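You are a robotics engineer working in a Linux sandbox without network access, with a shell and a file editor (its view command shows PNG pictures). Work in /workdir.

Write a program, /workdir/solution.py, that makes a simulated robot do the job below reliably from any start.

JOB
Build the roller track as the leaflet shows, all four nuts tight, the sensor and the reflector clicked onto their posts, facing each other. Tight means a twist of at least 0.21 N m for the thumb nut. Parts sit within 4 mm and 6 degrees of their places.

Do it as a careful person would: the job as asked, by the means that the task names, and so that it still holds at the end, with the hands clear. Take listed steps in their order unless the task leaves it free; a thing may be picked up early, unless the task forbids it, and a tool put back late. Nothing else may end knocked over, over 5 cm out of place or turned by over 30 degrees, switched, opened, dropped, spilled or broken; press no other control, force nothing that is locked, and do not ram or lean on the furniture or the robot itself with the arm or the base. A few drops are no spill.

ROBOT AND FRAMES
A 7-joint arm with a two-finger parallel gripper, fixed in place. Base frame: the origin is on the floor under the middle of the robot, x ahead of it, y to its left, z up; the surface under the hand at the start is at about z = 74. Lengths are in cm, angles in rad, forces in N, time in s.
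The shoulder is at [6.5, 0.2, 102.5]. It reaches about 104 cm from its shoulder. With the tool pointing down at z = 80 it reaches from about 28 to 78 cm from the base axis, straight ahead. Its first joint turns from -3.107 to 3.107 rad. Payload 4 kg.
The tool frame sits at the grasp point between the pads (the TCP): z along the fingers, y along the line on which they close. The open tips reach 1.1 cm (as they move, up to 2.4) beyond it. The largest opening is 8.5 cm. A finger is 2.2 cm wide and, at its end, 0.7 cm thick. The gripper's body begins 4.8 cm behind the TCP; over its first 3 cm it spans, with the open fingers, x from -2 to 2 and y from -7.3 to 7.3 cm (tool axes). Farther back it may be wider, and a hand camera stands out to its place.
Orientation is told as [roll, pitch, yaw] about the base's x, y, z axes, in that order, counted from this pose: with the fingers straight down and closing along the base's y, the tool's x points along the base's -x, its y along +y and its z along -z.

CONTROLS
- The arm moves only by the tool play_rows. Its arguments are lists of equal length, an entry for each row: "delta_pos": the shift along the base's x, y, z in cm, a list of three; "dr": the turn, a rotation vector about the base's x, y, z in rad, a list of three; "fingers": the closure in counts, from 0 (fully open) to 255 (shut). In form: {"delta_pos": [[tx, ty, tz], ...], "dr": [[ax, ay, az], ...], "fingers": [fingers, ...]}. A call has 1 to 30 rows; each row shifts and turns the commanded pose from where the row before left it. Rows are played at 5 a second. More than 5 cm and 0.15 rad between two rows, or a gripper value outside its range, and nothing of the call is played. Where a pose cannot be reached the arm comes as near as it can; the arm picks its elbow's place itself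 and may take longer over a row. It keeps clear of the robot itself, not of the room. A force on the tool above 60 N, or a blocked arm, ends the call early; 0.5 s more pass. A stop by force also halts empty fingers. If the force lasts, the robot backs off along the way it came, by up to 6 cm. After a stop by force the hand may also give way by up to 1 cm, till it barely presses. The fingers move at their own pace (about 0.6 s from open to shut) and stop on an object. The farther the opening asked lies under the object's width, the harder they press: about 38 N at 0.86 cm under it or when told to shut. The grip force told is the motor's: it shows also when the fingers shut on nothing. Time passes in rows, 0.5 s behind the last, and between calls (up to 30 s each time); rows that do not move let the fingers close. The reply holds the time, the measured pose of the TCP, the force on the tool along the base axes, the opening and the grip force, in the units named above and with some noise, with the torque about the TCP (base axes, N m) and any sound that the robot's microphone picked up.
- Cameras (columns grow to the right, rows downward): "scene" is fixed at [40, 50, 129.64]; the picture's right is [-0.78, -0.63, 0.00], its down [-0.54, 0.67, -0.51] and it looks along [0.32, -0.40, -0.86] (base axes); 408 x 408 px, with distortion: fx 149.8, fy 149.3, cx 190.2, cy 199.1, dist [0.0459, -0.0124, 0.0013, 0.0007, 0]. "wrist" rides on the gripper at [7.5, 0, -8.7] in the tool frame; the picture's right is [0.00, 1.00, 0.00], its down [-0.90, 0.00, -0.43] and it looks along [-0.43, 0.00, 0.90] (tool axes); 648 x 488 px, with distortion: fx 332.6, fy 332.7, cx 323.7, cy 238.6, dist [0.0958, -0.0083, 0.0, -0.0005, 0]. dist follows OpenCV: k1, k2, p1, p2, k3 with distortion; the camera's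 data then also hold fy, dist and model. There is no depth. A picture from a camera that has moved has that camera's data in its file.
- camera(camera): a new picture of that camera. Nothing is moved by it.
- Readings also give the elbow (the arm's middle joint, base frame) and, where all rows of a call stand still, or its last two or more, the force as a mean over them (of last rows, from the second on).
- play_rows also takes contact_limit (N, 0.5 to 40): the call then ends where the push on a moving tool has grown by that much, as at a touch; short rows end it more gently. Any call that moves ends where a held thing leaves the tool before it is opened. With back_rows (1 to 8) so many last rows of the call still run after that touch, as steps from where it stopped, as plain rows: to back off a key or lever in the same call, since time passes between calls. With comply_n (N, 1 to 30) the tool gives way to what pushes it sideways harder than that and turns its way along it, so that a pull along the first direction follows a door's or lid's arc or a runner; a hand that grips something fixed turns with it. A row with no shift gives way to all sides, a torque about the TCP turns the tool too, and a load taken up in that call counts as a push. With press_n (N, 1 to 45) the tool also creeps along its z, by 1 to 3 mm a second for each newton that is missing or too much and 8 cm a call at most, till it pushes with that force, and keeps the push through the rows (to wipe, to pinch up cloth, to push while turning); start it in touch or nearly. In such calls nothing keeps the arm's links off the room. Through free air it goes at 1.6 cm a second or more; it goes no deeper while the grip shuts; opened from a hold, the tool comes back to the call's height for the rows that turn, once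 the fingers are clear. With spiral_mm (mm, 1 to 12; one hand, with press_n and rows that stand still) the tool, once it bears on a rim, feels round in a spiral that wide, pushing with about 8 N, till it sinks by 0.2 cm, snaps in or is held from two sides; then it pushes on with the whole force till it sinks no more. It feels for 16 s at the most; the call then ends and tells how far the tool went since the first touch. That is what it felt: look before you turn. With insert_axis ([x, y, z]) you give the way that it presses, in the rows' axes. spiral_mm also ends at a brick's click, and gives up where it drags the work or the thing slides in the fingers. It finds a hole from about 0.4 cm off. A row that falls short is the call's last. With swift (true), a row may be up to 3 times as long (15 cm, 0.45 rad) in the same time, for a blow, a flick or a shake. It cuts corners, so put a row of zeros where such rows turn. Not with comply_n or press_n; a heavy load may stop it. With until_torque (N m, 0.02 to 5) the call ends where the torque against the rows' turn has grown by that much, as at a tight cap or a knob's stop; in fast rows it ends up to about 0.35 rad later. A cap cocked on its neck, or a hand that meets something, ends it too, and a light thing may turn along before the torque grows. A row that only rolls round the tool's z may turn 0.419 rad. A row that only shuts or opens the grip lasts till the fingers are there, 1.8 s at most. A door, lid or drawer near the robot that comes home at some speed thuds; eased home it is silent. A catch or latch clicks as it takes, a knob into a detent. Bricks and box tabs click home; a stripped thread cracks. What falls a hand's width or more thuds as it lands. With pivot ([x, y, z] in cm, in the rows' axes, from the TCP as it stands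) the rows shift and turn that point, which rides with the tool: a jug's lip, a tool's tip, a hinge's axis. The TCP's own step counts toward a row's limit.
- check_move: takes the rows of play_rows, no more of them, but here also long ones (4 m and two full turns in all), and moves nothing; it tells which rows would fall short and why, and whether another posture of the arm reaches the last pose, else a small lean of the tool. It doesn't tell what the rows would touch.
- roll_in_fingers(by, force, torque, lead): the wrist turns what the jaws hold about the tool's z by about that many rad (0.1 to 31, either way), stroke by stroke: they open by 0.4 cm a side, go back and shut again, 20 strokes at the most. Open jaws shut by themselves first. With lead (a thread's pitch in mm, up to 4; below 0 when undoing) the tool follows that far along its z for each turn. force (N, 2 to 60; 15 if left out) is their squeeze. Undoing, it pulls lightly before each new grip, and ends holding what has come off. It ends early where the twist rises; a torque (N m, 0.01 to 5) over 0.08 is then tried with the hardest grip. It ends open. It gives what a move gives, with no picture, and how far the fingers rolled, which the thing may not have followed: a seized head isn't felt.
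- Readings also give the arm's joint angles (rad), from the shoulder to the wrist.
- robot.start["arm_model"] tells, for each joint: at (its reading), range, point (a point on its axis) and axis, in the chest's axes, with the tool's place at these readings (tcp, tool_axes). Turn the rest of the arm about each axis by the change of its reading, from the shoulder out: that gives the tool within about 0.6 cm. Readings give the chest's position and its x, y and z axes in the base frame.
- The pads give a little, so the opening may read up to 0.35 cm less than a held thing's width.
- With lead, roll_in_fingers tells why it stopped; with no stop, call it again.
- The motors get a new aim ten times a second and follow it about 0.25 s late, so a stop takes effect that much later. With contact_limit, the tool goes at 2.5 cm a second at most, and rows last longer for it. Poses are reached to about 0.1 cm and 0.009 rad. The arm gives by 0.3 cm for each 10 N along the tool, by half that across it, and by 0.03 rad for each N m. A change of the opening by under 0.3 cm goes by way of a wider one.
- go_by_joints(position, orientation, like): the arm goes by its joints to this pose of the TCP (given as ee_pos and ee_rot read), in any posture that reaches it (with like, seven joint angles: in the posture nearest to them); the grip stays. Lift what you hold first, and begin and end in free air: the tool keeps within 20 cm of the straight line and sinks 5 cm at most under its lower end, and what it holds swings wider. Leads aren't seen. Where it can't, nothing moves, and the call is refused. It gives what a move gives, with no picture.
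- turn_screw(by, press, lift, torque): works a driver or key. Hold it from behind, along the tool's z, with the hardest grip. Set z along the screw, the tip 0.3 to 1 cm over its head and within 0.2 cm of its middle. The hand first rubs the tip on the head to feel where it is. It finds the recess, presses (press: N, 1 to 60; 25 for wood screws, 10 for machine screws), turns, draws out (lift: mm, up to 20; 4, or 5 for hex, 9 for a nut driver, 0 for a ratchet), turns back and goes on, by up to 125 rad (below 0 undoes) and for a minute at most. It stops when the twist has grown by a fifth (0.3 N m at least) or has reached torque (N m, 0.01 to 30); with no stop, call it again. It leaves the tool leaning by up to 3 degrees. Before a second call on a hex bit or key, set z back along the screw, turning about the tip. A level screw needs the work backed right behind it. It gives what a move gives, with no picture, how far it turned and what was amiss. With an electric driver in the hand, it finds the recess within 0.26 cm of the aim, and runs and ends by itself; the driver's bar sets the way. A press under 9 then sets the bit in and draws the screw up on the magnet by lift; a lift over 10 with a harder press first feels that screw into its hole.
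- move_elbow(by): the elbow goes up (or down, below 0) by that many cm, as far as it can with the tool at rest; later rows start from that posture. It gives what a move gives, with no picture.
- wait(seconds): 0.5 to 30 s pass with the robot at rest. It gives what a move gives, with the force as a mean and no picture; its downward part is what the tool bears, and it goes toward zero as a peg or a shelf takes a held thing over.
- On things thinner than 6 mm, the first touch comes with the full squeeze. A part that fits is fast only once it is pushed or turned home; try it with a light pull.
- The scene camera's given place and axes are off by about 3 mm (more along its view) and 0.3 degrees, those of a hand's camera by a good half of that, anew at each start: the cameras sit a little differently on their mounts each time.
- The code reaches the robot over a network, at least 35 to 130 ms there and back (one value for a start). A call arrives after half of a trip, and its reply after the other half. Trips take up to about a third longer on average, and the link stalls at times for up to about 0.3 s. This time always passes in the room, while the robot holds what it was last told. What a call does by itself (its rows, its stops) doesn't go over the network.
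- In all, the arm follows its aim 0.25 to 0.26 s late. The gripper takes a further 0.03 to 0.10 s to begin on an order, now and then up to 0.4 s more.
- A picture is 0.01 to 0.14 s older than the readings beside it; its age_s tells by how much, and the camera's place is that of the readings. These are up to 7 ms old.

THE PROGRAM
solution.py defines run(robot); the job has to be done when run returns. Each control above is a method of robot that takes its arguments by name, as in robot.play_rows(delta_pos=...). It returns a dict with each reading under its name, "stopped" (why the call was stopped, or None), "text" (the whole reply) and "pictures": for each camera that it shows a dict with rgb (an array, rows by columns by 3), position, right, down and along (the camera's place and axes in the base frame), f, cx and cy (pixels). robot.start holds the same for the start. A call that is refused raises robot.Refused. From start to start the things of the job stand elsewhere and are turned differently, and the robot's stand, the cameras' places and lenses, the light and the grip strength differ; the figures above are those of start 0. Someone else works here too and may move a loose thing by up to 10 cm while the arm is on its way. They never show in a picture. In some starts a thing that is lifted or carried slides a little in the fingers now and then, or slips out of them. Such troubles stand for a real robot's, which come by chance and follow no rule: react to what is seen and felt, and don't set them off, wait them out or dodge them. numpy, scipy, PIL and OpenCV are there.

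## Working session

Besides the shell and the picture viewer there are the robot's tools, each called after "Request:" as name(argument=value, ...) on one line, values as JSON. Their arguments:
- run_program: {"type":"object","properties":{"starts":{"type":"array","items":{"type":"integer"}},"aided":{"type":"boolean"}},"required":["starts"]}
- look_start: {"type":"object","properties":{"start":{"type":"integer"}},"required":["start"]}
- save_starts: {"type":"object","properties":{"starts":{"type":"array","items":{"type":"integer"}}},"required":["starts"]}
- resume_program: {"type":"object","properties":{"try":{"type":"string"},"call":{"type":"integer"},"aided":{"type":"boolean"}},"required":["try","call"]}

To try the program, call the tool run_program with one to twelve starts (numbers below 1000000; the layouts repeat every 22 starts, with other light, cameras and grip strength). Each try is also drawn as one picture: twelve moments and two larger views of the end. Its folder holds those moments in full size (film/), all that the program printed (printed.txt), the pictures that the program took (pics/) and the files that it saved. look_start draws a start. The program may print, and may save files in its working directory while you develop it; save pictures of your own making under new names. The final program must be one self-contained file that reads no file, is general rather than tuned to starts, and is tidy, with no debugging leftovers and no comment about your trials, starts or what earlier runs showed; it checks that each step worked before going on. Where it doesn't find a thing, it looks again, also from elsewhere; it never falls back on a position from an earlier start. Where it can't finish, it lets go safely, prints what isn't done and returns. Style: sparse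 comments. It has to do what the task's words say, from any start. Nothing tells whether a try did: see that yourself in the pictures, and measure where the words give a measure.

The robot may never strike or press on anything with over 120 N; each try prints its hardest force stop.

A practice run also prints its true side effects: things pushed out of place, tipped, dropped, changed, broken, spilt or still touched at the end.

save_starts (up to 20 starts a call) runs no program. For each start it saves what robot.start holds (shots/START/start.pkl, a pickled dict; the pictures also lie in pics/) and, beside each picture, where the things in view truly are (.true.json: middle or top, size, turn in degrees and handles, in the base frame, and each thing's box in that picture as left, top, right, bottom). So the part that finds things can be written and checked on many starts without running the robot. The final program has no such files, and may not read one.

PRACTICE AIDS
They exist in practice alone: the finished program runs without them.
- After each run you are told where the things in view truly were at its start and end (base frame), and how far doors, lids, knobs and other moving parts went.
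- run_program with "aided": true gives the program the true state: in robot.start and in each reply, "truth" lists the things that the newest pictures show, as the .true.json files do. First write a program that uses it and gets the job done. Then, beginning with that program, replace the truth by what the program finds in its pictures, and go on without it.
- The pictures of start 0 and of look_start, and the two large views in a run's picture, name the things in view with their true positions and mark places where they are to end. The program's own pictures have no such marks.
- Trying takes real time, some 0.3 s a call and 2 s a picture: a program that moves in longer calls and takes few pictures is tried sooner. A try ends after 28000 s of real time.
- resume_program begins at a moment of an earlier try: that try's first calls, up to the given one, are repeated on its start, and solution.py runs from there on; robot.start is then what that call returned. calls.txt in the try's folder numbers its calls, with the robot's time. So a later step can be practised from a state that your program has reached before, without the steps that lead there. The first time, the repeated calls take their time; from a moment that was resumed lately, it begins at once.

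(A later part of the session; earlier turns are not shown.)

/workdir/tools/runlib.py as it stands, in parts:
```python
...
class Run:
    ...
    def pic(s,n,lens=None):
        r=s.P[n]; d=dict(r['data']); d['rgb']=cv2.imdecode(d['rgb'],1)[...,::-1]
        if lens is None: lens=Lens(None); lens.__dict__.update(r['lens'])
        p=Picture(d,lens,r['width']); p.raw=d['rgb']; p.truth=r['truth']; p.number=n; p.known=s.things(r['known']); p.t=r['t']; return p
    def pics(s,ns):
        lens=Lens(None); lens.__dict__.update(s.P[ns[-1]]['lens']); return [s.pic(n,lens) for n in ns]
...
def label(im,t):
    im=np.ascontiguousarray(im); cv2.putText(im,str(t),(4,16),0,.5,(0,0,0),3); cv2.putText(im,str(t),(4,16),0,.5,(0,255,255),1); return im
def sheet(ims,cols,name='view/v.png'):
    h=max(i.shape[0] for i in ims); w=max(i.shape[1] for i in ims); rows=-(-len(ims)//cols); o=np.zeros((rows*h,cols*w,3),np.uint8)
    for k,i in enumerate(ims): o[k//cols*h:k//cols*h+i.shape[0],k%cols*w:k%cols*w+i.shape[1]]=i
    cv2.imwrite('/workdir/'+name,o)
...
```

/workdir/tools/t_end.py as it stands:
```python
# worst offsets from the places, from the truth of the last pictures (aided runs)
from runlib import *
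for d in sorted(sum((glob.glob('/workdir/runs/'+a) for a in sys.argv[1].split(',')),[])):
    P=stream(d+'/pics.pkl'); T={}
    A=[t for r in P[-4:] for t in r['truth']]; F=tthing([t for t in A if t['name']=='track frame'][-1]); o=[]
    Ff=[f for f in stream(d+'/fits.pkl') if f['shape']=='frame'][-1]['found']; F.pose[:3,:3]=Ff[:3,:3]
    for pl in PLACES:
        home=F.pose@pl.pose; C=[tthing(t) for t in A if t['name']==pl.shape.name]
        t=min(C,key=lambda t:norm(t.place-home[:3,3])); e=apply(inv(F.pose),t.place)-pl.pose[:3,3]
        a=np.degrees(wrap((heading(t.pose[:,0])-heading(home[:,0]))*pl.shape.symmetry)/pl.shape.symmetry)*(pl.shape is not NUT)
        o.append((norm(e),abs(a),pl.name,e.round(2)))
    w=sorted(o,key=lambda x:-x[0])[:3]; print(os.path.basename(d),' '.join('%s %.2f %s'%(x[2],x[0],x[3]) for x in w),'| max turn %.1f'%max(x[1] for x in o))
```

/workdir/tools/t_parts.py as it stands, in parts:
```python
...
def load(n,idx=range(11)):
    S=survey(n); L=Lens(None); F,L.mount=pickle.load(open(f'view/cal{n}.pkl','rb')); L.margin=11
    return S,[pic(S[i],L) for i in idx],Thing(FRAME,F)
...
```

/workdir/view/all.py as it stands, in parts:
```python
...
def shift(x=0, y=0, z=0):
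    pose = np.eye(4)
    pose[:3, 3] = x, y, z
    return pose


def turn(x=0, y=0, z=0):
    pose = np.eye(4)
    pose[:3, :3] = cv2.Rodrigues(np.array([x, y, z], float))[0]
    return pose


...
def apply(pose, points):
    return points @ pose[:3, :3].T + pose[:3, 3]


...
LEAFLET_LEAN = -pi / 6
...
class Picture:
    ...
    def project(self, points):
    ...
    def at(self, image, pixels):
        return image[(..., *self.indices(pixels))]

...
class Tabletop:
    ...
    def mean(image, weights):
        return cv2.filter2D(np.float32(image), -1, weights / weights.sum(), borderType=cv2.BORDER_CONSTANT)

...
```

Request:
run_program(starts=[132,133,134,135,136,137,138,139,140,141,142,143], aided=true)

```text
start 132: the program ran to its end; ended at 1532 s after 432 calls; force stops 0; side effects: none; picture: runs/026_start132/film.png
truly, at the start (base frame, cm): track frame middle [51.1, 6.2, 78.4], turned -87.0 degrees; steel roller middle [30.8, -4.7, 75.2], turned -78.0 degrees; steel roller middle [40.9, -24.6, 76.4], turned -97.0 degrees; steel roller middle [51.9, -25.9, 76.4], turned -97.0 degrees; steel roller middle [62.0, -34.2, 76.3], turned 85.0 degrees; brake roller middle [46.4, -25.2, 76.4], turned -97.0 degrees; steel roller middle [70.2, -12.4, 75.2], turned -91.0 degrees; guide rail middle [49.5, 29.4, 75.1], turned 0.0 degrees; guide rail middle [59.2, 39.0, 75.1], turned -5.0 degrees; end stop middle [32.3, 17.2, 76.7], turned 6.0 degrees; thumb nut middle [56.8, 46.7, 74.9], turned 158.0 degrees; thumb nut middle [45.1, 54.0, 74.9], turned -35.0 degrees; thumb nut middle [64.9, 45.4, 74.9], turned -116.0 degrees; thumb nut middle [73.9, 31.2, 74.9], turned 51.0 degrees; light sensor middle [34.3, 38.0, 76.1], turned -78.0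 degrees; reflector middle [37.5, 47.5, 76.1], turned 155.0 degrees
truly, at the end (base frame, cm): track frame middle [51.1, 6.2, 78.4], turned -87.0 degrees; steel roller middle [51.6, -4.8, 78.8], turned 3.0 degrees; steel roller middle [50.7, 15.2, 78.8], turned 3.0 degrees; steel roller middle [50.8, 10.1, 78.8], turned 3.0 degrees; steel roller middle [50.9, 5.1, 78.8], turned -177.0 degrees; brake roller middle [51.4, 0.2, 78.8], turned 3.0 degrees; steel roller middle [50.3, 20.1, 78.8], turned 3.0 degrees; guide rail middle [60.0, 8.2, 80.5], turned 94.0 degrees; guide rail middle [42.0, 7.2, 80.5], turned 93.0 degrees; end stop middle [51.8, -8.1, 79.7], turned -87.0 degrees; thumb nut middle [59.5, 18.1, 82.5], turned 104.0 degrees; thumb nut middle [60.6, -1.9, 82.5], turned -127.0 degrees; thumb nut middle [41.3, 17.1, 82.5], turned -160.0 degrees; thumb nut middle [42.4, -2.9, 82.5], turned -24.0 degrees; light sensor middle [63.8, 6.3, 82.9], turned -86.0 degrees; reflector middle [38.7, 4.9, 82.9], turned -86.0 degrees
The roller track is built.

start 133: the program ran to its end; ended at 1550 s after 489 calls; force stops 0; side effects: none; picture: runs/026_start133/film.png
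truly, at the start (base frame, cm): track frame middle [55.5, 17.1, 78.4], turned -91.0 degrees; steel roller middle [34.5, -11.1, 75.2], turned -81.0 degrees; steel roller middle [44.7, -15.2, 76.4], turned -76.0 degrees; steel roller middle [55.4, -12.5, 76.4], turned -76.0 degrees; steel roller middle [60.8, -11.2, 76.4], turned -76.0 degrees; brake roller middle [50.1, -13.9, 76.4], turned -76.0 degrees; steel roller middle [72.3, -9.7, 75.2], turned -166.0 degrees; guide rail middle [53.1, 41.1, 75.1], turned 12.0 degrees; guide rail middle [62.0, 49.8, 75.1], turned -7.0 degrees; end stop middle [37.6, 23.5, 76.7], turned 9.0 degrees; thumb nut middle [44.3, 55.9, 74.9], turned -88.0 degrees; thumb nut middle [75.5, 39.2, 74.9], turned 108.0 degrees; thumb nut middle [73.2, 28.2, 74.9], turned 47.0 degrees; thumb nut middle [61.3, 72.6, 74.9], turned 80.0 degrees; light sensor middle [65.9, 59.2, 76.1], turned -40.0 degrees; reflector middle [43.6, 60.9, 76.1], turned 177.0 degrees
truly, at the end (base frame, cm): track frame middle [55.5, 17.1, 78.4], turned -91.0 degrees; steel roller middle [55.4, 6.0, 78.8], turned 0.0 degrees; steel roller middle [55.7, 26.0, 78.8], turned 0.0 degrees; steel roller middle [55.6, 21.0, 78.8], turned -1.0 degrees; steel roller middle [55.6, 16.0, 78.8], turned 0.0 degrees; brake roller middle [55.5, 10.9, 78.8], turned -1.0 degrees; steel roller middle [55.6, 31.0, 78.8], turned 179.0 degrees; guide rail middle [64.7, 18.5, 80.5], turned 89.0 degrees; guide rail middle [46.4, 18.5, 80.5], turned -90.0 degrees; end stop middle [55.6, 2.7, 79.7], turned -90.0 degrees; thumb nut middle [64.7, 28.4, 82.5], turned -163.0 degrees; thumb nut middle [46.5, 28.6, 82.5], turned 68.0 degrees; thumb nut middle [64.5, 8.4, 82.5], turned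 -5.0 degrees; thumb nut middle [46.3, 8.6, 82.5], turned -38.0 degrees; light sensor middle [68.3, 16.4, 82.9], turned -90.0 degrees; reflector middle [43.1, 16.6, 82.9], turned -91.0 degrees
The roller track is built.

start 134: the program ran to its end; ended at 2036 s after 664 calls; force stops 0; side effects: none; picture: runs/026_start134/film.png
truly, at the start (base frame, cm): track frame middle [57.6, 0.9, 78.4], turned -93.0 degrees; steel roller middle [32.4, -22.6, 75.2], turned 89.0 degrees; steel roller middle [41.6, -31.1, 76.4], turned -101.0 degrees; steel roller middle [52.4, -33.2, 76.4], turned -101.0 degrees; steel roller middle [57.8, -34.3, 76.4], turned -101.0 degrees; brake roller middle [47.0, -32.2, 76.4], turned -101.0 degrees; steel roller middle [72.0, -38.6, 75.2], turned -155.0 degrees; guide rail middle [45.4, 23.2, 75.1], turned 7.0 degrees; guide rail middle [50.7, 30.0, 75.1], turned -1.0 degrees; end stop middle [34.3, 2.4, 76.7], turned 18.0 degrees; thumb nut middle [32.0, 34.3, 74.9], turned 120.0 degrees; light sensor middle [35.1, 40.7, 76.1], turned 142.0 degrees; reflector middle [61.3, 54.5, 76.1], turned -86.0 degrees; roller rest middle [49.7, -32.7, 75.2], turned -101.0 degrees; roller track leaflet middle [87.3, 1.9, 87.3], turned -90.0 degrees
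truly, at the end (base frame, cm): track frame middle [57.6, 0.9, 78.4], turned -93.0 degrees; steel roller middle [57.8, -0.2, 78.8], turned 177.0 degrees; steel roller middle [58.2, 14.7, 78.8], turned -3.0 degrees; steel roller middle [58.2, 9.8, 78.8], turned -3.0 degrees; steel roller middle [57.8, 4.7, 78.8], turned -3.0 degrees; brake roller middle [57.3, -5.2, 78.8], turned -3.0 degrees; steel roller middle [57.1, -10.2, 78.8], turned 177.0 degrees; guide rail middle [66.7, 1.9, 80.5], turned 87.0 degrees; guide rail middle [48.7, 2.8, 80.5], turned 87.0 degrees; end stop middle [56.9, -13.5, 79.7], turned 88.0 degrees; thumb nut middle [49.1, 12.7, 82.5], turned -11.0 degrees; thumb nut middle [48.1, -7.3, 82.5], turned -103.0 degrees; thumb nut middle [66.3, -8.1, 82.5], turned 22.0 degrees; thumb nut middle [67.2, 11.9, 82.5], turned 96.0 degrees; light sensor middle [70.3, -0.3, 82.9], turned -92.0 degrees; reflector middle [45.2, 0.9, 82.9], turned -93.0 degrees
nut 2: the thumb nut slipped out of the fingers
nut 3: the thumb nut slipped out of the fingers
reflector: the reflector slipped out of the fingers
reflector: no reflector is in sight
The roller track is built.

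start 135: the program ran to its end; ended at 1608 s after 503 calls; force stops 0; side effects: none; picture: runs/026_start135/film.png
truly, at the start (base frame, cm): track frame middle [64.0, 5.7, 78.4], turned 85.0 degrees; steel roller middle [51.8, -24.5, 76.4], turned -96.0 degrees; steel roller middle [57.3, -25.1, 76.4], turned -96.0 degrees; steel roller middle [68.2, -26.3, 76.4], turned -96.0 degrees; steel roller middle [73.7, -26.9, 76.4], turned -96.0 degrees; brake roller middle [62.7, -25.7, 76.4], turned -96.0 degrees; steel roller middle [85.9, -30.1, 75.2], turned 52.0 degrees; guide rail middle [59.3, 27.0, 75.1], turned -1.0 degrees; guide rail middle [66.1, 37.4, 75.1], turned 6.0 degrees; end stop middle [44.3, 5.4, 76.7], turned -5.0 degrees; thumb nut middle [74.7, 50.0, 74.9], turned -146.0 degrees; thumb nut middle [47.5, 32.1, 74.9], turned -80.0 degrees; thumb nut middle [42.5, 35.9, 74.9], turned -18.0 degrees; thumb nut middle [58.1, 55.7, 74.9], turned 13.0 degrees; light sensor middle [46.5, 45.4, 76.1], turned 92.0 degrees; reflector middle [61.0, 46.6, 76.1], turned -33.0 degrees
truly, at the end (base frame, cm): track frame middle [64.0, 5.7, 78.4], turned 85.0 degrees; steel roller middle [63.0, -8.1, 78.8], turned -5.0 degrees; steel roller middle [63.4, -3.1, 78.8], turned -5.0 degrees; steel roller middle [63.7, 1.8, 78.8], turned -5.0 degrees; steel roller middle [63.9, 6.8, 78.8], turned -5.0 degrees; brake roller middle [64.4, 11.8, 78.8], turned -5.0 degrees; steel roller middle [64.8, 16.7, 78.8], turned -4.0 degrees; guide rail middle [72.8, 3.6, 80.5], turned 85.0 degrees; guide rail middle [54.9, 5.1, 80.5], turned -95.0 degrees; end stop middle [65.2, 20.0, 79.7], turned -95.0 degrees; thumb nut middle [73.7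, 13.5, 82.5], turned 179.0 degrees; thumb nut middle [55.6, 15.0, 82.5], turned -152.0 degrees; thumb nut middle [54.0, -4.9, 82.5], turned -100.0 degrees; thumb nut middle [72.1, -6.4, 82.5], turned -73.0 degrees; light sensor middle [51.3, 7.3, 82.9], turned 86.0 degrees; reflector middle [76.4, 5.2, 82.9], turned 85.0 degrees
The roller track is built.

start 136: the program ran to its end; ended at 1632 s after 499 calls; force stops 0; side effects: none; picture: runs/026_start136/film.png
truly, at the start (base frame, cm): track frame middle [66.4, -1.0, 78.4], turned 93.0 degrees; steel roller middle [42.4, -32.4, 75.2], turned 91.0 degrees; steel roller middle [51.5, -32.4, 76.4], turned -91.0 degrees; steel roller middle [62.5, -32.6, 76.4], turned -91.0 degrees; steel roller middle [68.0, -32.7, 76.4], turned -91.0 degrees; brake roller middle [57.0, -32.5, 76.4], turned -91.0 degrees; steel roller middle [82.1, -32.5, 75.2], turned -77.0 degrees; guide rail middle [57.5, 25.2, 75.1], turned -5.0 degrees; guide rail middle [58.1, 47.5, 75.1], turned 81.0 degrees; end stop middle [47.7, -9.9, 76.7], turned -3.0 degrees; thumb nut middle [48.0, 16.5, 74.9], turned -150.0 degrees; thumb nut middle [79.1, 26.2, 74.9], turned 174.0 degrees; thumb nut middle [69.7, 30.6, 74.9], turned 0.0 degrees; thumb nut middle [67.3, 36.1, 74.9], turned -148.0 degrees; light sensor middle [68.1, 50.2, 76.1], turned 41.0 degrees; reflector middle [41.4, 46.2, 76.1], turned 162.0 degrees
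truly, at the end (base frame, cm): track frame middle [66.4, -1.0, 78.4], turned 93.0 degrees; steel roller middle [66.5, 0.1, 78.8], turned -177.0 degrees; steel roller middle [67.2, -14.8, 78.8], turned 3.0 degrees; steel roller middle [67.0, -9.9, 78.8], turned 3.0 degrees; steel roller middle [66.7, -4.8, 78.8], turned 3.0 degrees; brake roller middle [66.0, 5.1, 78.8], turned 3.0 degrees; steel roller middle [66.0, 10.2, 78.8], turned 3.0 degrees; guide rail middle [57.3, -3.0, 80.5], turned -87.0 degrees; guide rail middle [75.5, -1.8, 80.5], turned -87.0 degrees; end stop middle [65.5, 13.4, 79.7], turned 93.0 degrees; thumb nut middle [57.9, -12.8, 82.5], turned 157.0 degrees; thumb nut middle [75.1, 8.1, 82.5], turned 117.0 degrees; thumb nut middle [56.9, 7.1, 82.5], turned -58.0 degrees; thumb nut middle [76.1, -11.9, 82.5], turned 141.0 degrees; light sensor middle [53.6, -1.0, 82.9], turned 93.0 degrees; reflector middle [78.8, 0.2, 82.9], turned 93.0 degrees
rail 2: the guide rail is not where it was
The roller track is built.

start 137: the program ran to its end; ended at 1832 s after 475 calls; force stops 0; side effects: none; picture: runs/026_start137/film.png
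truly, at the start (base frame, cm): track frame middle [67.8, 1.9, 78.4], turned -91.0 degrees; steel roller middle [45.3, -15.1, 75.2], turned 92.0 degrees; steel roller middle [56.9, -25.5, 76.4], turned -93.0 degrees; steel roller middle [67.9, -26.1, 76.4], turned -93.0 degrees; steel roller middle [72.8, -36.1, 76.0], turned 87.0 degrees; brake roller middle [62.4, -25.8, 76.4], turned -93.0 degrees; steel roller middle [78.9, -26.7, 76.4], turned -93.0 degrees; guide rail middle [56.0, 23.2, 75.1], turned 5.0 degrees; guide rail middle [59.8, 28.4, 75.1], turned 0.0 degrees; end stop middle [45.3, 5.3, 76.7], turned 24.0 degrees; thumb nut middle [49.7, 43.4, 74.9], turned -144.0 degrees; thumb nut middle [47.1, 37.5, 74.9], turned 139.0 degrees; thumb nut middle [64.5, 34.9, 74.9], turned -65.0 degrees; thumb nut middle [78.6, 29.6, 74.9], turned 85.0 degrees; light sensor middle [75.9, 23.2, 76.1], turned -127.0 degrees; reflector middle [50.0, 52.8, 76.1], turned 131.0 degrees
truly, at the end (base frame, cm): track frame middle [66.3, 1.9, 78.4], turned -91.0 degrees; steel roller middle [66.4, 5.7, 78.8], turned 179.0 degrees; steel roller middle [66.3, 15.8, 78.8], turned -1.0 degrees; steel roller middle [66.4, 10.8, 78.8], turned -1.0 degrees; steel roller middle [66.3, 0.8, 78.8], turned 179.0 degrees; brake roller middle [66.3, -4.2, 78.8], turned -1.0 degrees; steel roller middle [66.2, -9.2, 78.8], turned -1.0 degrees; guide rail middle [57.3, 3.4, 80.5], turned -90.0 degrees; guide rail middle [75.4, 3.1, 80.5], turned -90.0 degrees; end stop middle [66.2, -12.5, 79.7], turned 89.0 degrees; thumb nut middle [75.5, 13.2, 82.5], turned 157.0 degrees; thumb nut middle [75.3, -6.8, 82.5], turned 65.0 degrees; thumb nut middle [57.3, 13.4, 82.5], turned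 -109.0 degrees; thumb nut middle [57.1, -6.6, 82.5], turned 9.0 degrees; light sensor middle [79.1, 1.2, 82.9], turned -91.0 degrees; reflector middle [53.9, 1.4, 82.9], turned -91.0 degrees
nut 2: the thumb nut is not where it was
The roller track is built.

start 138: the program ran to its end; ended at 1731 s after 493 calls; force stops 0; side effects: none; picture: runs/026_start138/film.png
truly, at the start (base frame, cm): track frame middle [53.7, -8.2, 78.4], turned -91.0 degrees; steel roller middle [47.3, -29.4, 75.2], turned 179.0 degrees; steel roller middle [40.2, -43.0, 76.4], turned -102.0 degrees; steel roller middle [67.6, -50.3, 75.2], turned 89.0 degrees; steel roller middle [55.0, -53.3, 76.3], turned -101.0 degrees; brake roller middle [45.6, -44.1, 76.4], turned -102.0 degrees; steel roller middle [61.7, -47.4, 76.4], turned -102.0 degrees; guide rail middle [55.3, 12.9, 75.1], turned -7.0 degrees; guide rail middle [58.0, 20.2, 75.1], turned -5.0 degrees; end stop middle [33.8, -1.6, 76.7], turned -26.0 degrees; thumb nut middle [44.8, 36.5, 74.9], turned -100.0 degrees; thumb nut middle [37.6, 17.1, 74.9], turned 12.0 degrees; thumb nut middle [39.5, 34.2, 74.9], turned -59.0 degrees; thumb nut middle [52.8, 27.7, 74.9], turned 18.0 degrees; light sensor middle [55.9, 33.0, 76.1], turned -166.0 degrees; reflector middle [66.1, 35.3, 76.1], turned -91.0 degrees
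truly, at the end (base frame, cm): track frame middle [53.7, -8.2, 78.4], turned -91.0 degrees; steel roller middle [53.9, 0.7, 78.8], turned 179.0 degrees; steel roller middle [54.1, 5.7, 78.8], turned -1.0 degrees; steel roller middle [53.3, -19.4, 78.8], turned -1.0 degrees; steel roller middle [53.8, -9.4, 78.8], turned -1.0 degrees; brake roller middle [53.4, -14.4, 78.8], turned -1.0 degrees; steel roller middle [53.8, -4.3, 78.8], turned -1.0 degrees; guide rail middle [44.7, -6.7, 80.5], turned 89.0 degrees; guide rail middle [62.7, -6.8, 80.5], turned 89.0 degrees; end stop middle [53.4, -22.6, 79.7], turned -91.0 degrees; thumb nut middle [44.5, -16.7, 82.5], turned 150.0 degrees; thumb nut middle [44.8, 3.3, 82.5], turned -79.0 degrees; thumb nut middle [62.9, 3.0, 82.5], turned -126.0 degrees; thumb nut middle [62.7, -17.0, 82.5], turned -58.0 degrees; light sensor middle [66.4, -9.0, 82.9], turned -90.0 degrees; reflector middle [41.3, -8.6, 82.9], turned -91.0 degrees
The roller track is built.

start 139: the program ran to its end; ended at 1570 s after 455 calls; force stops 0; side effects: none; picture: runs/026_start139/film.png
truly, at the start (base frame, cm): track frame middle [53.7, 11.8, 78.4], turned -96.0 degrees; steel roller middle [39.4, -17.3, 76.4], turned -87.0 degrees; steel roller middle [45.0, -21.4, 76.4], turned -88.0 degrees; steel roller middle [56.0, -20.9, 76.4], turned -88.0 degrees; steel roller middle [61.7, -27.1, 76.3], turned -90.0 degrees; brake roller middle [50.5, -21.1, 76.4], turned -88.0 degrees; steel roller middle [74.6, -24.0, 75.2], turned -135.0 degrees; guide rail middle [51.9, 33.1, 75.1], turned 0.0 degrees; guide rail middle [62.0, 43.2, 75.1], turned 2.0 degrees; end stop middle [33.8, 12.2, 76.7], turned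 12.0 degrees; thumb nut middle [58.8, 57.2, 74.9], turned -8.0 degrees; thumb nut middle [43.4, 41.5, 74.9], turned -58.0 degrees; thumb nut middle [44.7, 62.6, 74.9], turned -58.0 degrees; thumb nut middle [33.5, 32.5, 74.9], turned -91.0 degrees; light sensor middle [46.1, 68.4, 76.1], turned -179.0 degrees; reflector middle [41.9, 55.2, 76.1], turned 146.0 degrees
truly, at the end (base frame, cm): track frame middle [53.7, 11.8, 78.4], turned -96.0 degrees; steel roller middle [54.1, 15.6, 78.8], turned -6.0 degrees; steel roller middle [53.6, 10.6, 78.8], turned -6.0 degrees; steel roller middle [55.1, 25.6, 78.8], turned -6.0 degrees; steel roller middle [54.6, 20.6, 78.8], turned -6.0 degrees; brake roller middle [53.1, 5.7, 78.8], turned -6.0 degrees; steel roller middle [52.4, 0.7, 78.8], turned 174.0 degrees; guide rail middle [44.7, 14.0, 80.5], turned 84.0 degrees; guide rail middle [62.9, 12.2, 80.5], turned 85.0 degrees; end stop middle [52.1, -2.6, 79.7], turned -96.0 degrees; thumb nut middle [43.8, 4.1, 82.5], turned -100.0 degrees; thumb nut middle [63.8, 22.2, 82.5], turned -128.0 degrees; thumb nut middle [45.7, 24.0, 82.5], turned -98.0 degrees; thumb nut middle [61.9, 2.3, 82.5], turned -152.0 degrees; light sensor middle [66.3, 9.9, 82.9], turned -96.0 degrees; reflector middle [41.3, 12.4, 82.9], turned -96.0 degrees
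The roller track is built.

start 140: the program ran to its end; ended at 1546 s after 457 calls; force stops 0; side effects: none; picture: runs/026_start140/film.png
truly, at the start (base frame, cm): track frame middle [58.5, 20.0, 78.4], turned -90.0 degrees; steel roller middle [34.5, -19.7, 75.2], turned 94.0 degrees; steel roller middle [43.8, -12.5, 76.4], turned -91.0 degrees; steel roller middle [54.8, -12.7, 76.4], turned -91.0 degrees; steel roller middle [60.3, -12.8, 76.4], turned -91.0 degrees; brake roller middle [49.3, -12.6, 76.4], turned -91.0 degrees; steel roller middle [75.3, 3.4, 75.2], turned -88.0 degrees; guide rail middle [56.8, 40.6, 75.1], turned -2.0 degrees; guide rail middle [71.5, 55.4, 75.1], turned -18.0 degrees; end stop middle [41.9, 18.4, 76.7], turned -174.0 degrees; thumb nut middle [39.6, 46.2, 74.9], turned -87.0 degrees; thumb nut middle [59.4, 69.2, 74.9], turned 88.0 degrees; thumb nut middle [44.5, 48.5, 74.9], turned -46.0 degrees; thumb nut middle [48.3, 72.0, 74.9], turned -98.0 degrees; light sensor middle [48.3, 55.9, 76.1], turned 12.0 degrees; reflector middle [39.7, 61.6, 76.1], turned 157.0 degrees
truly, at the end (base frame, cm): track frame middle [58.5, 20.0, 78.4], turned -90.0 degrees; steel roller middle [58.3, 18.8, 78.8], turned 180.0 degrees; steel roller middle [58.4, 33.8, 78.8], turned 0.0 degrees; steel roller middle [58.6, 28.9, 78.8], turned 0.0 degrees; steel roller middle [58.6, 23.8, 78.8], turned 0.0 degrees; brake roller middle [58.3, 13.9, 78.8], turned 0.0 degrees; steel roller middle [58.5, 8.9, 78.8], turned 0.0 degrees; guide rail middle [67.6, 21.4, 80.5], turned -90.0 degrees; guide rail middle [49.5, 21.4, 80.5], turned 90.0 degrees; end stop middle [58.3, 5.6, 79.7], turned 90.0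 degrees; thumb nut middle [67.6, 31.4, 82.5], turned -154.0 degrees; thumb nut middle [49.4, 11.4, 82.5], turned -19.0 degrees; thumb nut middle [67.6, 11.4, 82.5], turned -113.0 degrees; thumb nut middle [49.4, 31.4, 82.5], turned -168.0 degrees; light sensor middle [71.3, 19.4, 82.9], turned -90.0 degrees; reflector middle [46.1, 19.4, 82.9], turned -90.0 degrees
The roller track is built.

start 141: the program ran to its end; ended at 1571 s after 436 calls; force stops 0; side effects: none; picture: runs/026_start141/film.png
truly, at the start (base frame, cm): track frame middle [50.3, 3.5, 78.4], turned -89.0 degrees; steel roller middle [37.0, -26.2, 76.4], turned -103.0 degrees; steel roller middle [42.3, -27.5, 76.4], turned -103.0 degrees; steel roller middle [53.1, -30.0, 76.4], turned -103.0 degrees; steel roller middle [58.4, -31.2, 76.4], turned -103.0 degrees; brake roller middle [31.3, -22.0, 75.2], turned -85.0 degrees; steel roller middle [68.3, -37.7, 75.2], turned -149.0 degrees; guide rail middle [29.8, 15.8, 75.1], turned 92.0 degrees; guide rail middle [48.9, 58.6, 75.1], turned -87.0 degrees; end stop middle [34.2, 11.0, 76.7], turned 0.0 degrees; thumb nut middle [40.5, 46.6, 74.9], turned 29.0 degrees; thumb nut middle [67.4, 15.7, 74.9], turned 1.0 degrees; thumb nut middle [43.8, 24.2, 74.9], turned 70.0 degrees; thumb nut middle [65.3, 32.1, 74.9], turned -48.0 degrees; light sensor middle [52.3, 40.0, 76.1], turned 73.0 degrees; reflector middle [38.3, 33.0, 76.1], turned 113.0 degrees
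truly, at the end (base frame, cm): track frame middle [50.3, 3.5, 78.4], turned -89.0 degrees; steel roller middle [50.2, 17.4, 78.8], turned 1.0 degrees; steel roller middle [50.3, 12.4, 78.8], turned 1.0 degrees; steel roller middle [50.2, 7.5, 78.8], turned 1.0 degrees; steel roller middle [50.3, 2.4, 78.8], turned 1.0 degrees; brake roller middle [50.3, -2.6, 78.8], turned 1.0 degrees; steel roller middle [50.6, -7.5, 78.8], turned -179.0 degrees; guide rail middle [59.2, 5.1, 80.5], turned 91.0 degrees; guide rail middle [41.3, 4.9, 80.5], turned -89.0 degrees; end stop middle [50.7, -10.9, 79.7], turned -89.0 degrees; thumb nut middle [41.0, 14.8, 82.5], turned -55.0 degrees; thumb nut middle [59.2, 15.0, 82.5], turned -30.0 degrees; thumb nut middle [41.3, -5.2, 82.5], turned -51.0 degrees; thumb nut middle [59.5, -5.0, 82.5], turned -111.0 degrees; light sensor middle [63.0, 3.1, 82.9], turned -89.0 degrees; reflector middle [37.9, 2.7, 82.9], turned -89.0 degrees
roller 5: the brake roller is not where it was
The roller track is built.

start 142: the program ran to its end; ended at 1728 s after 486 calls; force stops 0; side effects: none; picture: runs/026_start142/film.png
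truly, at the start (base frame, cm): track frame middle [30.5, -49.6, 78.4], turned -132.0 degrees; steel roller middle [-5.0, -56.9, 76.4], turned -132.0 degrees; steel roller middle [-0.9, -60.5, 76.4], turned -132.0 degrees; steel roller middle [7.3, -67.9, 76.4], turned -132.0 degrees; steel roller middle [11.4, -71.5, 76.4], turned -132.0 degrees; brake roller middle [3.2, -64.2, 76.4], turned -132.0 degrees; steel roller middle [20.8, -80.6, 75.2], turned -101.0 degrees; guide rail middle [43.4, -32.5, 75.1], turned -41.0 degrees; guide rail middle [50.5, -21.0, 75.1], turned -48.0 degrees; end stop middle [15.4, -36.0, 76.7], turned 149.0 degrees; thumb nut middle [61.8, -14.3, 74.9], turned 7.0 degrees; thumb nut middle [38.6, -5.8, 74.9], turned 109.0 degrees; thumb nut middle [54.1, 4.2, 74.9], turned -6.0 degrees; thumb nut middle [50.9, -29.3, 74.9], turned 13.0 degrees; light sensor middle [54.9, -5.2, 76.1], turned 142.0 degrees; reflector middle [68.6, -20.1, 76.1], turned -1.0 degrees
truly, at the end (base frame, cm): track frame middle [30.5, -49.5, 78.4], turned -132.0 degrees; steel roller middle [39.8, -39.3, 78.8], turned -41.0 degrees; steel roller middle [36.2, -42.8, 78.8], turned -42.0 degrees; steel roller middle [33.0, -46.6, 78.8], turned -42.0 degrees; steel roller middle [29.8, -50.5, 78.8], turned -41.0 degrees; brake roller middle [26.5, -54.1, 78.8], turned -42.0 degrees; steel roller middle [22.9, -57.8, 78.8], turned -42.0 degrees; guide rail middle [24.5, -42.5, 80.5], turned 48.0 degrees; guide rail middle [38.1, -54.6, 80.5], turned 48.0 degrees; end stop middle [21.1, -60.4, 79.7], turned -132.0 degrees; thumb nut middle [44.8, -47.1, 82.5], turned -65.0 degrees; thumb nut middle [31.2, -35.0, 82.5], turned 17.0 degrees; thumb nut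 middle [17.9, -49.9, 82.5], turned -126.0 degrees; thumb nut middle [31.6, -62.0, 82.5], turned -54.0 degrees; light sensor middle [39.6, -58.4, 82.9], turned -131.0 degrees; reflector middle [20.8, -41.8, 82.9], turned -131.0 degrees
sensor: the light sensor slipped out of the fingers
The roller track is built.

start 143: the program ran to its end; ended at 1460 s after 398 calls; force stops 0; side effects: none; picture: runs/026_start143/film.png
truly, at the start (base frame, cm): track frame middle [61.3, 1.4, 78.4], turned -84.0 degrees; steel roller middle [39.2, -38.3, 76.4], turned -75.0 degrees; steel roller middle [44.5, -36.9, 76.4], turned -75.0 degrees; steel roller middle [55.1, -34.1, 76.4], turned -75.0 degrees; steel roller middle [60.4, -32.7, 76.4], turned -75.0 degrees; brake roller middle [74.3, -30.0, 75.2], turned -90.0 degrees; steel roller middle [65.8, -31.3, 76.4], turned -75.0 degrees; guide rail middle [57.2, 21.8, 75.1], turned 0.0 degrees; guide rail middle [54.5, 28.8, 75.1], turned -1.0 degrees; end stop middle [39.3, -3.7, 76.7], turned 3.0 degrees; thumb nut middle [54.9, 35.6, 74.9], turned 153.0 degrees; thumb nut middle [39.7, 10.6, 74.9], turned -104.0 degrees; thumb nut middle [46.3, 34.3, 74.9], turned 169.0 degrees; light sensor middle [39.2, 47.7, 76.1], turned -79.0 degrees; reflector middle [62.1, 40.4, 76.1], turned -157.0 degrees
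truly, at the end (base frame, cm): track frame middle [61.3, 1.4, 78.4], turned -84.0 degrees; steel roller middle [60.1, 15.2, 78.8], turned 6.0 degrees; steel roller middle [60.6, 10.3, 78.8], turned 6.0 degrees; steel roller middle [61.1, 5.3, 78.8], turned 5.0 degrees; steel roller middle [61.5, 0.4, 78.8], turned 6.0 degrees; brake roller middle [61.7, -4.7, 78.8], turned 5.0 degrees; steel roller middle [62.4, -9.7, 78.8], turned 6.0 degrees; guide rail middle [52.2, 1.8, 80.5], turned -85.0 degrees; guide rail middle [70.2, 3.8, 80.5], turned 96.0 degrees; end stop middle [62.7, -12.9, 79.7], turned 96.0 degrees; thumb nut middle [53.1, -8.0, 82.5], turned 77.0 degrees; thumb nut middle [71.2, -6.3, 82.5], turned -165.0 degrees; thumb nut middle [69.3, 13.6, 82.5], turned -56.0 degrees; thumb nut middle [51.2, 11.9, 82.5], turned 122.0 degrees; light sensor middle [74.1, 2.0, 82.9], turned -84.0 degrees; reflector middle [49.0, -0.4, 82.9], turned -84.0 degrees
rail 1: the guide rail is not where it was
The roller track is built.
```

```bash
cd /workdir/tools; cp -r ../src ../view/src_026; OMP_NUM_THREADS=1 python t_end.py "026*"; python summ.py "026*" -q | cut -c1-260
```

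```text
026_start132 roller 4 0.26 [-0.01 -0.26  0.05] nut 3 0.21 [-0.02 -0.19  0.08] nut 4 0.20 [ 0.01 -0.18  0.08] | max turn 0.9
026_start133 end stop 0.23 [-0.    0.23  0.  ] rail 1 0.21 [-0.08  0.19  0.05] nut 4 0.15 [-0.02 -0.13  0.08] | max turn 0.5
026_start134 roller 4 0.26 [-0.01  0.25  0.05] roller 2 0.19 [-0.02  0.18  0.05] nut 4 0.14 [ 0.03 -0.11  0.08] | max turn 0.7
026_start135 roller 4 0.20 [-0.01  0.19  0.05] roller 1 0.16 [ 0.06 -0.14  0.05] nut 2 0.16 [-0.02  0.14  0.08] | max turn 0.7
026_start136 rail 1 0.23 [-0.13  0.19  0.05] roller 6 0.21 [ 0.11 -0.18  0.05] nut 4 0.18 [ 0.04 -0.16  0.08] | max turn 0.0
026_start137 roller 1 0.15 [ 0.   -0.15  0.05] rail 1 0.14 [0.1  0.09 0.05] nut 3 0.14 [-0.   -0.12  0.08] | max turn 0.6
026_start138 roller 6 0.26 [ 0.1  -0.23  0.05] roller 5 0.24 [ 0.1  -0.21  0.05] roller 1 0.19 [-0.    0.19  0.05] | max turn 0.9
026_start139 roller 6 0.23 [ 0.07 -0.21  0.05] end stop 0.20 [ 0.09 -0.18  0.  ] rail 2 0.20 [ 0.09 -0.17  0.05] | max turn 0.6
026_start140 roller 4 0.23 [ 0.1  -0.2   0.05] roller 5 0.19 [ 0.   -0.18  0.05] roller 1 0.18 [ 0.1  -0.13  0.05] | max turn 0.1
026_start141 end stop 0.20 [0.  0.2 0. ] roller 6 0.18 [-0.1   0.15  0.05] nut 3 0.17 [-0.03 -0.14  0.08] | max turn 0.2
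026_start142 roller 6 0.26 [ 0.15 -0.2   0.05] roller 1 0.24 [0.1  0.22 0.05] rail 1 0.21 [0.19 0.07 0.05] | max turn 0.5
026_start143 roller 5 0.20 [ 0.01 -0.2   0.05] roller 3 0.19 [-0.    0.18  0.05] roller 2 0.18 [-0.03  0.17  0.05] | max turn 0.6
## 026_start132
  144 roller 1  find_frame.68(m0.4) SURVEY i.79 p.62 c0.2 g.76 a.55 t t t ok 0.06 f.63 f.63 s.63
  rest F.35 s.55 s.60 s.71 s.58 s.42 s.51 s.64 s.90 s.68 s.71 s.72 s.67 s.46 s.74 s.66
## 026_start133
  345 end stop  i.95 p.93 c0.1 g.90 a.41 t t t ok 0.42 f.71 f.71 s.95
  377 rail 1    i.00 p.96 c1.2 g.77 a.51 t ok 0.02 f.49 f.48 s.93
  rest F.35 s.67 s.67 s.69 s.62 s.41 s.51 s.56 s.85 s.68 s.72 s.74 s.71 s.55 s.78 s.63
## 026_start134
  139 roller 1  find_frame.66 SURVEY i.71 p.64 c0.4 g.80 a.39 t t ok 0.23 f.63 f.63 s.63
  346 end stop  i.82 p.91 c0.1 g.93 a.49 t t ok -0.05 f.71 f.71 s.97
  377 rail 1    i.00 p.99 c1.2 g.78 a.52 t ok 0.01 f.53 f.51 s.89
  954 nut 2     i.67 p.55 c0.0 HEARD thud 
    663.8 !! travel the thumb nut slipped out of the fingers
      i.00 i.67 p.33 c0.0 g.52 a.38 t SP[0.03,0.0,0.0] ok 0.57 thud R15 R15 R8T R0T R0T f.46 f.46 s.68
 1397 nut 3     i.66 p.60 c0.4 
    994.1 !! travel the thumb nut slipped out of the fingers
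      i.00 i.64 p.46 c14.5 g.47 PUT i.54 p.60 c6.0 g.67 PUT i.68 p.58 c0.0 g.60 a.21 t SP[-0.13,0.21,-0.69] ok 0.62 thud R15 R15 R8T R0T R0T f.31 f.40 s.74
 1953 reflector i.98 p.72 c1.8 HEARD thud 
    1791.8 !! travel the reflector slipped out of the fingers
      i.00 
    1824.3 !! mount no reflector is in sight
      F.39 SURVEY i.96 p.82 c0.0 g.81(m0.5) a.22 t SP[0.17,0.04,-1.08]snap ok 0.37 f.29 f.29 s.71
  rest F.31 s.59 s.66 s.69 s.60 s.44 s.54 s.64 s.88 s.71 s.70 s.71 s.69 s.45 s.77 s.64
## 026_start135
  rest F.37 s.58 s.58 s.62 s.63 s.47 s.65 s.77 s.72 s.92 s.46 s.65 s.69 s.75 s.82 s.59
## 026_start136
  139 roller 1  find_frame.66 SURVEY i.65 p.68 c0.3 g.77 a.42 t t ok 0.0 f.65 f.65 s.47
  180 roller 2  i.78 p.81 c0.4 g.88 a.33 t t ok 0.0 f.68 f.68 s.67
  391 end stop  i.94 p.94 c0.1 g.96 a.35 t t ok 0.03 f.60 f.60 s.90
  498 rail 2    i.97 p.01 
    442.3 !! pick the guide rail is not where it was
      i.00 i.85 p.89 c1.8 g.85 a.51 t ok 0.01 f.38 f.40 s.91
  rest F.38 s.52 s.54 s.58 s.58 s.48 s.47 s.77 s.71 s.91 s.44 s.65 s.65 s.71 s.76 s.57
## 026_start137
  335 roller 5  i.87 p.77 c0.1 g.70 a.58 t t t ok 0.06 f.70 f.70 s.55
  450 rail 1    i.00 p.91 c2.5 g.76 a.46 t SP[0.09,-0.28,-0.1]? ok -0.05 f.51 f.50 s.89
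  487 rail 2    i.00 p.88 c2.8 g.86 a.47 t ok 0.04 f.45 f.43 s.95
 1048 nut 2     i.65 p.00 
    751.0 !! pick the thumb nut is not where it was
      i.00 i.68 p.64 c0.0 g.54 a.42 t SP[0.13,-0.15,-0.72] ok 0.59 R15 R15 R8T R0T R0T f.46 f.46 s.71
 1395 nut 3     i.68 p.61 c0.0 g.64 a.39 t SP[-0.04,-0.01,0.0] ok 0.63 R15 R15 R11T R1T R2T R0T R0T f.39 f.36 s.79
 1762 reflector i.96 p.82 c2.8 g.58 a.42 t SP[0.16,-0.08,-1.2]snap ok -0.01 F.42 s.73
  rest F.39 s.76 s.64 s.75 s.66 s.48 s.58 s.64 s.91 s.69 s.73 s.72 s.70 s.49 s.72 s.61
## 026_start138
  267 roller 4  i.69 p.72 c1.6 g.79 a.54 t t t t ok 0.06 f.66 f.66 s.72
  469 roller 6  i.54 p.39 c4.7 g.30 a.55 t t t t SP[-0.2,0.0,-0.17]? SP[0.06,-0.03,-0.02]? False 0.86 g.29(m0.7) a.48 t SP[-0.01,-0.42,0.05]? SP[-0.02,0.2,-0.02]? False 0.92 g.31(m1.0) a.50 t SP[-0.45,-0.04,-1.37] ok -0.29 f.62 f.62 s.48
  517 end stop  i.86 p.93 c0.1 g.82 a.47 t t t ok 0.11 f.66 f.65 s.99
  rest F.36 s.73 s.65 s.74 s.69 s.28 s.61 s.66 s.91 s.73 s.73 s.74 s.66 s.61 s.73 s.59
## 026_start139
  383 rail 1    i.00 p.92 c1.6 g.78 a.52 t SP[0.09,0.11,-0.05]? ok 0.06 f.50 f.42 s.90
  rest F.33 s.63 s.67 s.73 s.63 s.42 s.58 s.62 s.87 s.69 s.64 s.71 s.68 s.55 s.79 s.56
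## 026_start140
  135 roller 1  find_frame.65 SURVEY i.67 p.63 c0.4 g.79 a.32 t t ok 0.16 f.60 f.59 s.57
  202 roller 3  i.78 p.65 c0.1 g.72 a.38 t t t ok 0.16 f.57 f.57 s.51
  rest F.29 s.65 s.56 s.67 s.61 s.37 s.48 s.64 s.89 s.68 s.71 s.74 s.65 s.57 s.79 s.62
## 026_start141
  290 roller 5  i.81 p.03 
    258.4 !! pick the brake roller is not where it was
      i.81 p.79 c1.3 g.72 a.37 t ok 0.03 f.59 f.59 s.53
 1225 nut 3     i.68 p.32 c0.0 g.65 a.30 t SP[-0.37,-0.07,-0.69] ok 0.64 R15 R15 R8T R2T R4 R0T R0T f.40 f.39 s.77
  rest F.32 s.63 s.61 s.71 s.63 s.48 s.56 s.62 s.88 s.70 s.71 s.73 s.68 s.47 s.76 s.62
## 026_start142
  229 roller 3  i.80 p.78 c0.3 g.81(m0.3) a.37 t t ok -0.04 f.60 f.60 s.60
 1703 sensor    i.68 p.60 c0.3 HEARD thud 
    1508.8 !! travel the light sensor slipped out of the fingers
      i.00 i.50 p.85 c5.6 g.57 PUT i.55 p.60 c4.5 g.58 PUT i.74 p.68 c0.0 g.65 a.38 SP[-0.07,0.1,-0.08]snap ok -0.01 f.38 f.40 s.74
  rest F.35 s.57 s.68 s.70 s.59 s.44 s.51 s.59 s.91 s.68 s.72 s.69 s.68 s.58 s.77 s.63
## 026_start143
  276 roller 5  i.81 p.59 c2.2 g.67 a.36 t t SP[-0.07,-0.07,-0.02] ok 0.01 f.63 f.62 s.57
  384 rail 1    i.98 p.44 
    347.5 !! pick the guide rail is not where it was
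      i.80 p.87 c1.2 g.78 a.39 t SP[0.2,0.0,-3.48] ok 0.11 f.47 f.46 s.90
  rest F.33 s.57 s.56 s.67 s.58 s.37 s.56 s.63 s.87 s.67 s.71 s.69 s.66 s.46 s.72 s.59
```

```bash
cd /workdir/tools; cat > t_leaf.py <<'E'
# rectified leaflet of each layout, from the survey pictures
from runlib import *
done={}
for d in sorted(glob.glob('/workdir/runs/02[0-6]_start*')+glob.glob('/workdir/runs/019_start*'),reverse=True):
    n=int(d.split('start')[1]); 
    if n%22 in done or not os.path.exists(d+'/pics.pkl'): continue
    P=[]
    with open(d+'/pics.pkl','rb') as h:
        for _ in range(32):
            try: P.append(pickle.load(h))
            except Exception: break
    R=Run.__new__(Run); R.P=P
    S=[b for r in P for a,b in r['known'] if a=='leaflet stand']
    if not S: print(n,'no stand'); continue
    L=S[0]@shift(y=-9.5)@turn(x=LEAFLET_LEAN)
    u,v=np.meshgrid(np.linspace(-21,21,420),np.linspace(29.7,0,297)); G=apply(L,np.stack([u,0*u,v],2))
    best=None
    for k in range(len(P)):
        p=R.pic(k); px=p.project(G); ok=p.at(p.free,px)
        sc=ok[150:,210:].mean()**4*norm(px[220,400]-px[220,230])*norm(px[290,300]-px[150,300])
        if best is None or sc>best[0]: best=sc,cv2.remap(np.ascontiguousarray(p.raw[...,::-1]),px.astype(np.float32),None,cv2.INTER_CUBIC)
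    done[n%22]=label(best[1],'%d (%d)'%(n%22,n))
print(sorted(done))
sheet([done[k] for k in sorted(done)][:12],4,'view/leafA.png'); sheet([done[k] for k in sorted(done)][12:],4,'view/leafB.png')
E
OMP_NUM_THREADS=1 python t_leaf.py
```

```text
[0, 1, 2, 3, 4, 5, 6, 7, 8, 9, 10, 11, 12, 13, 14, 15, 16, 17, 18, 19, 20, 21]
```

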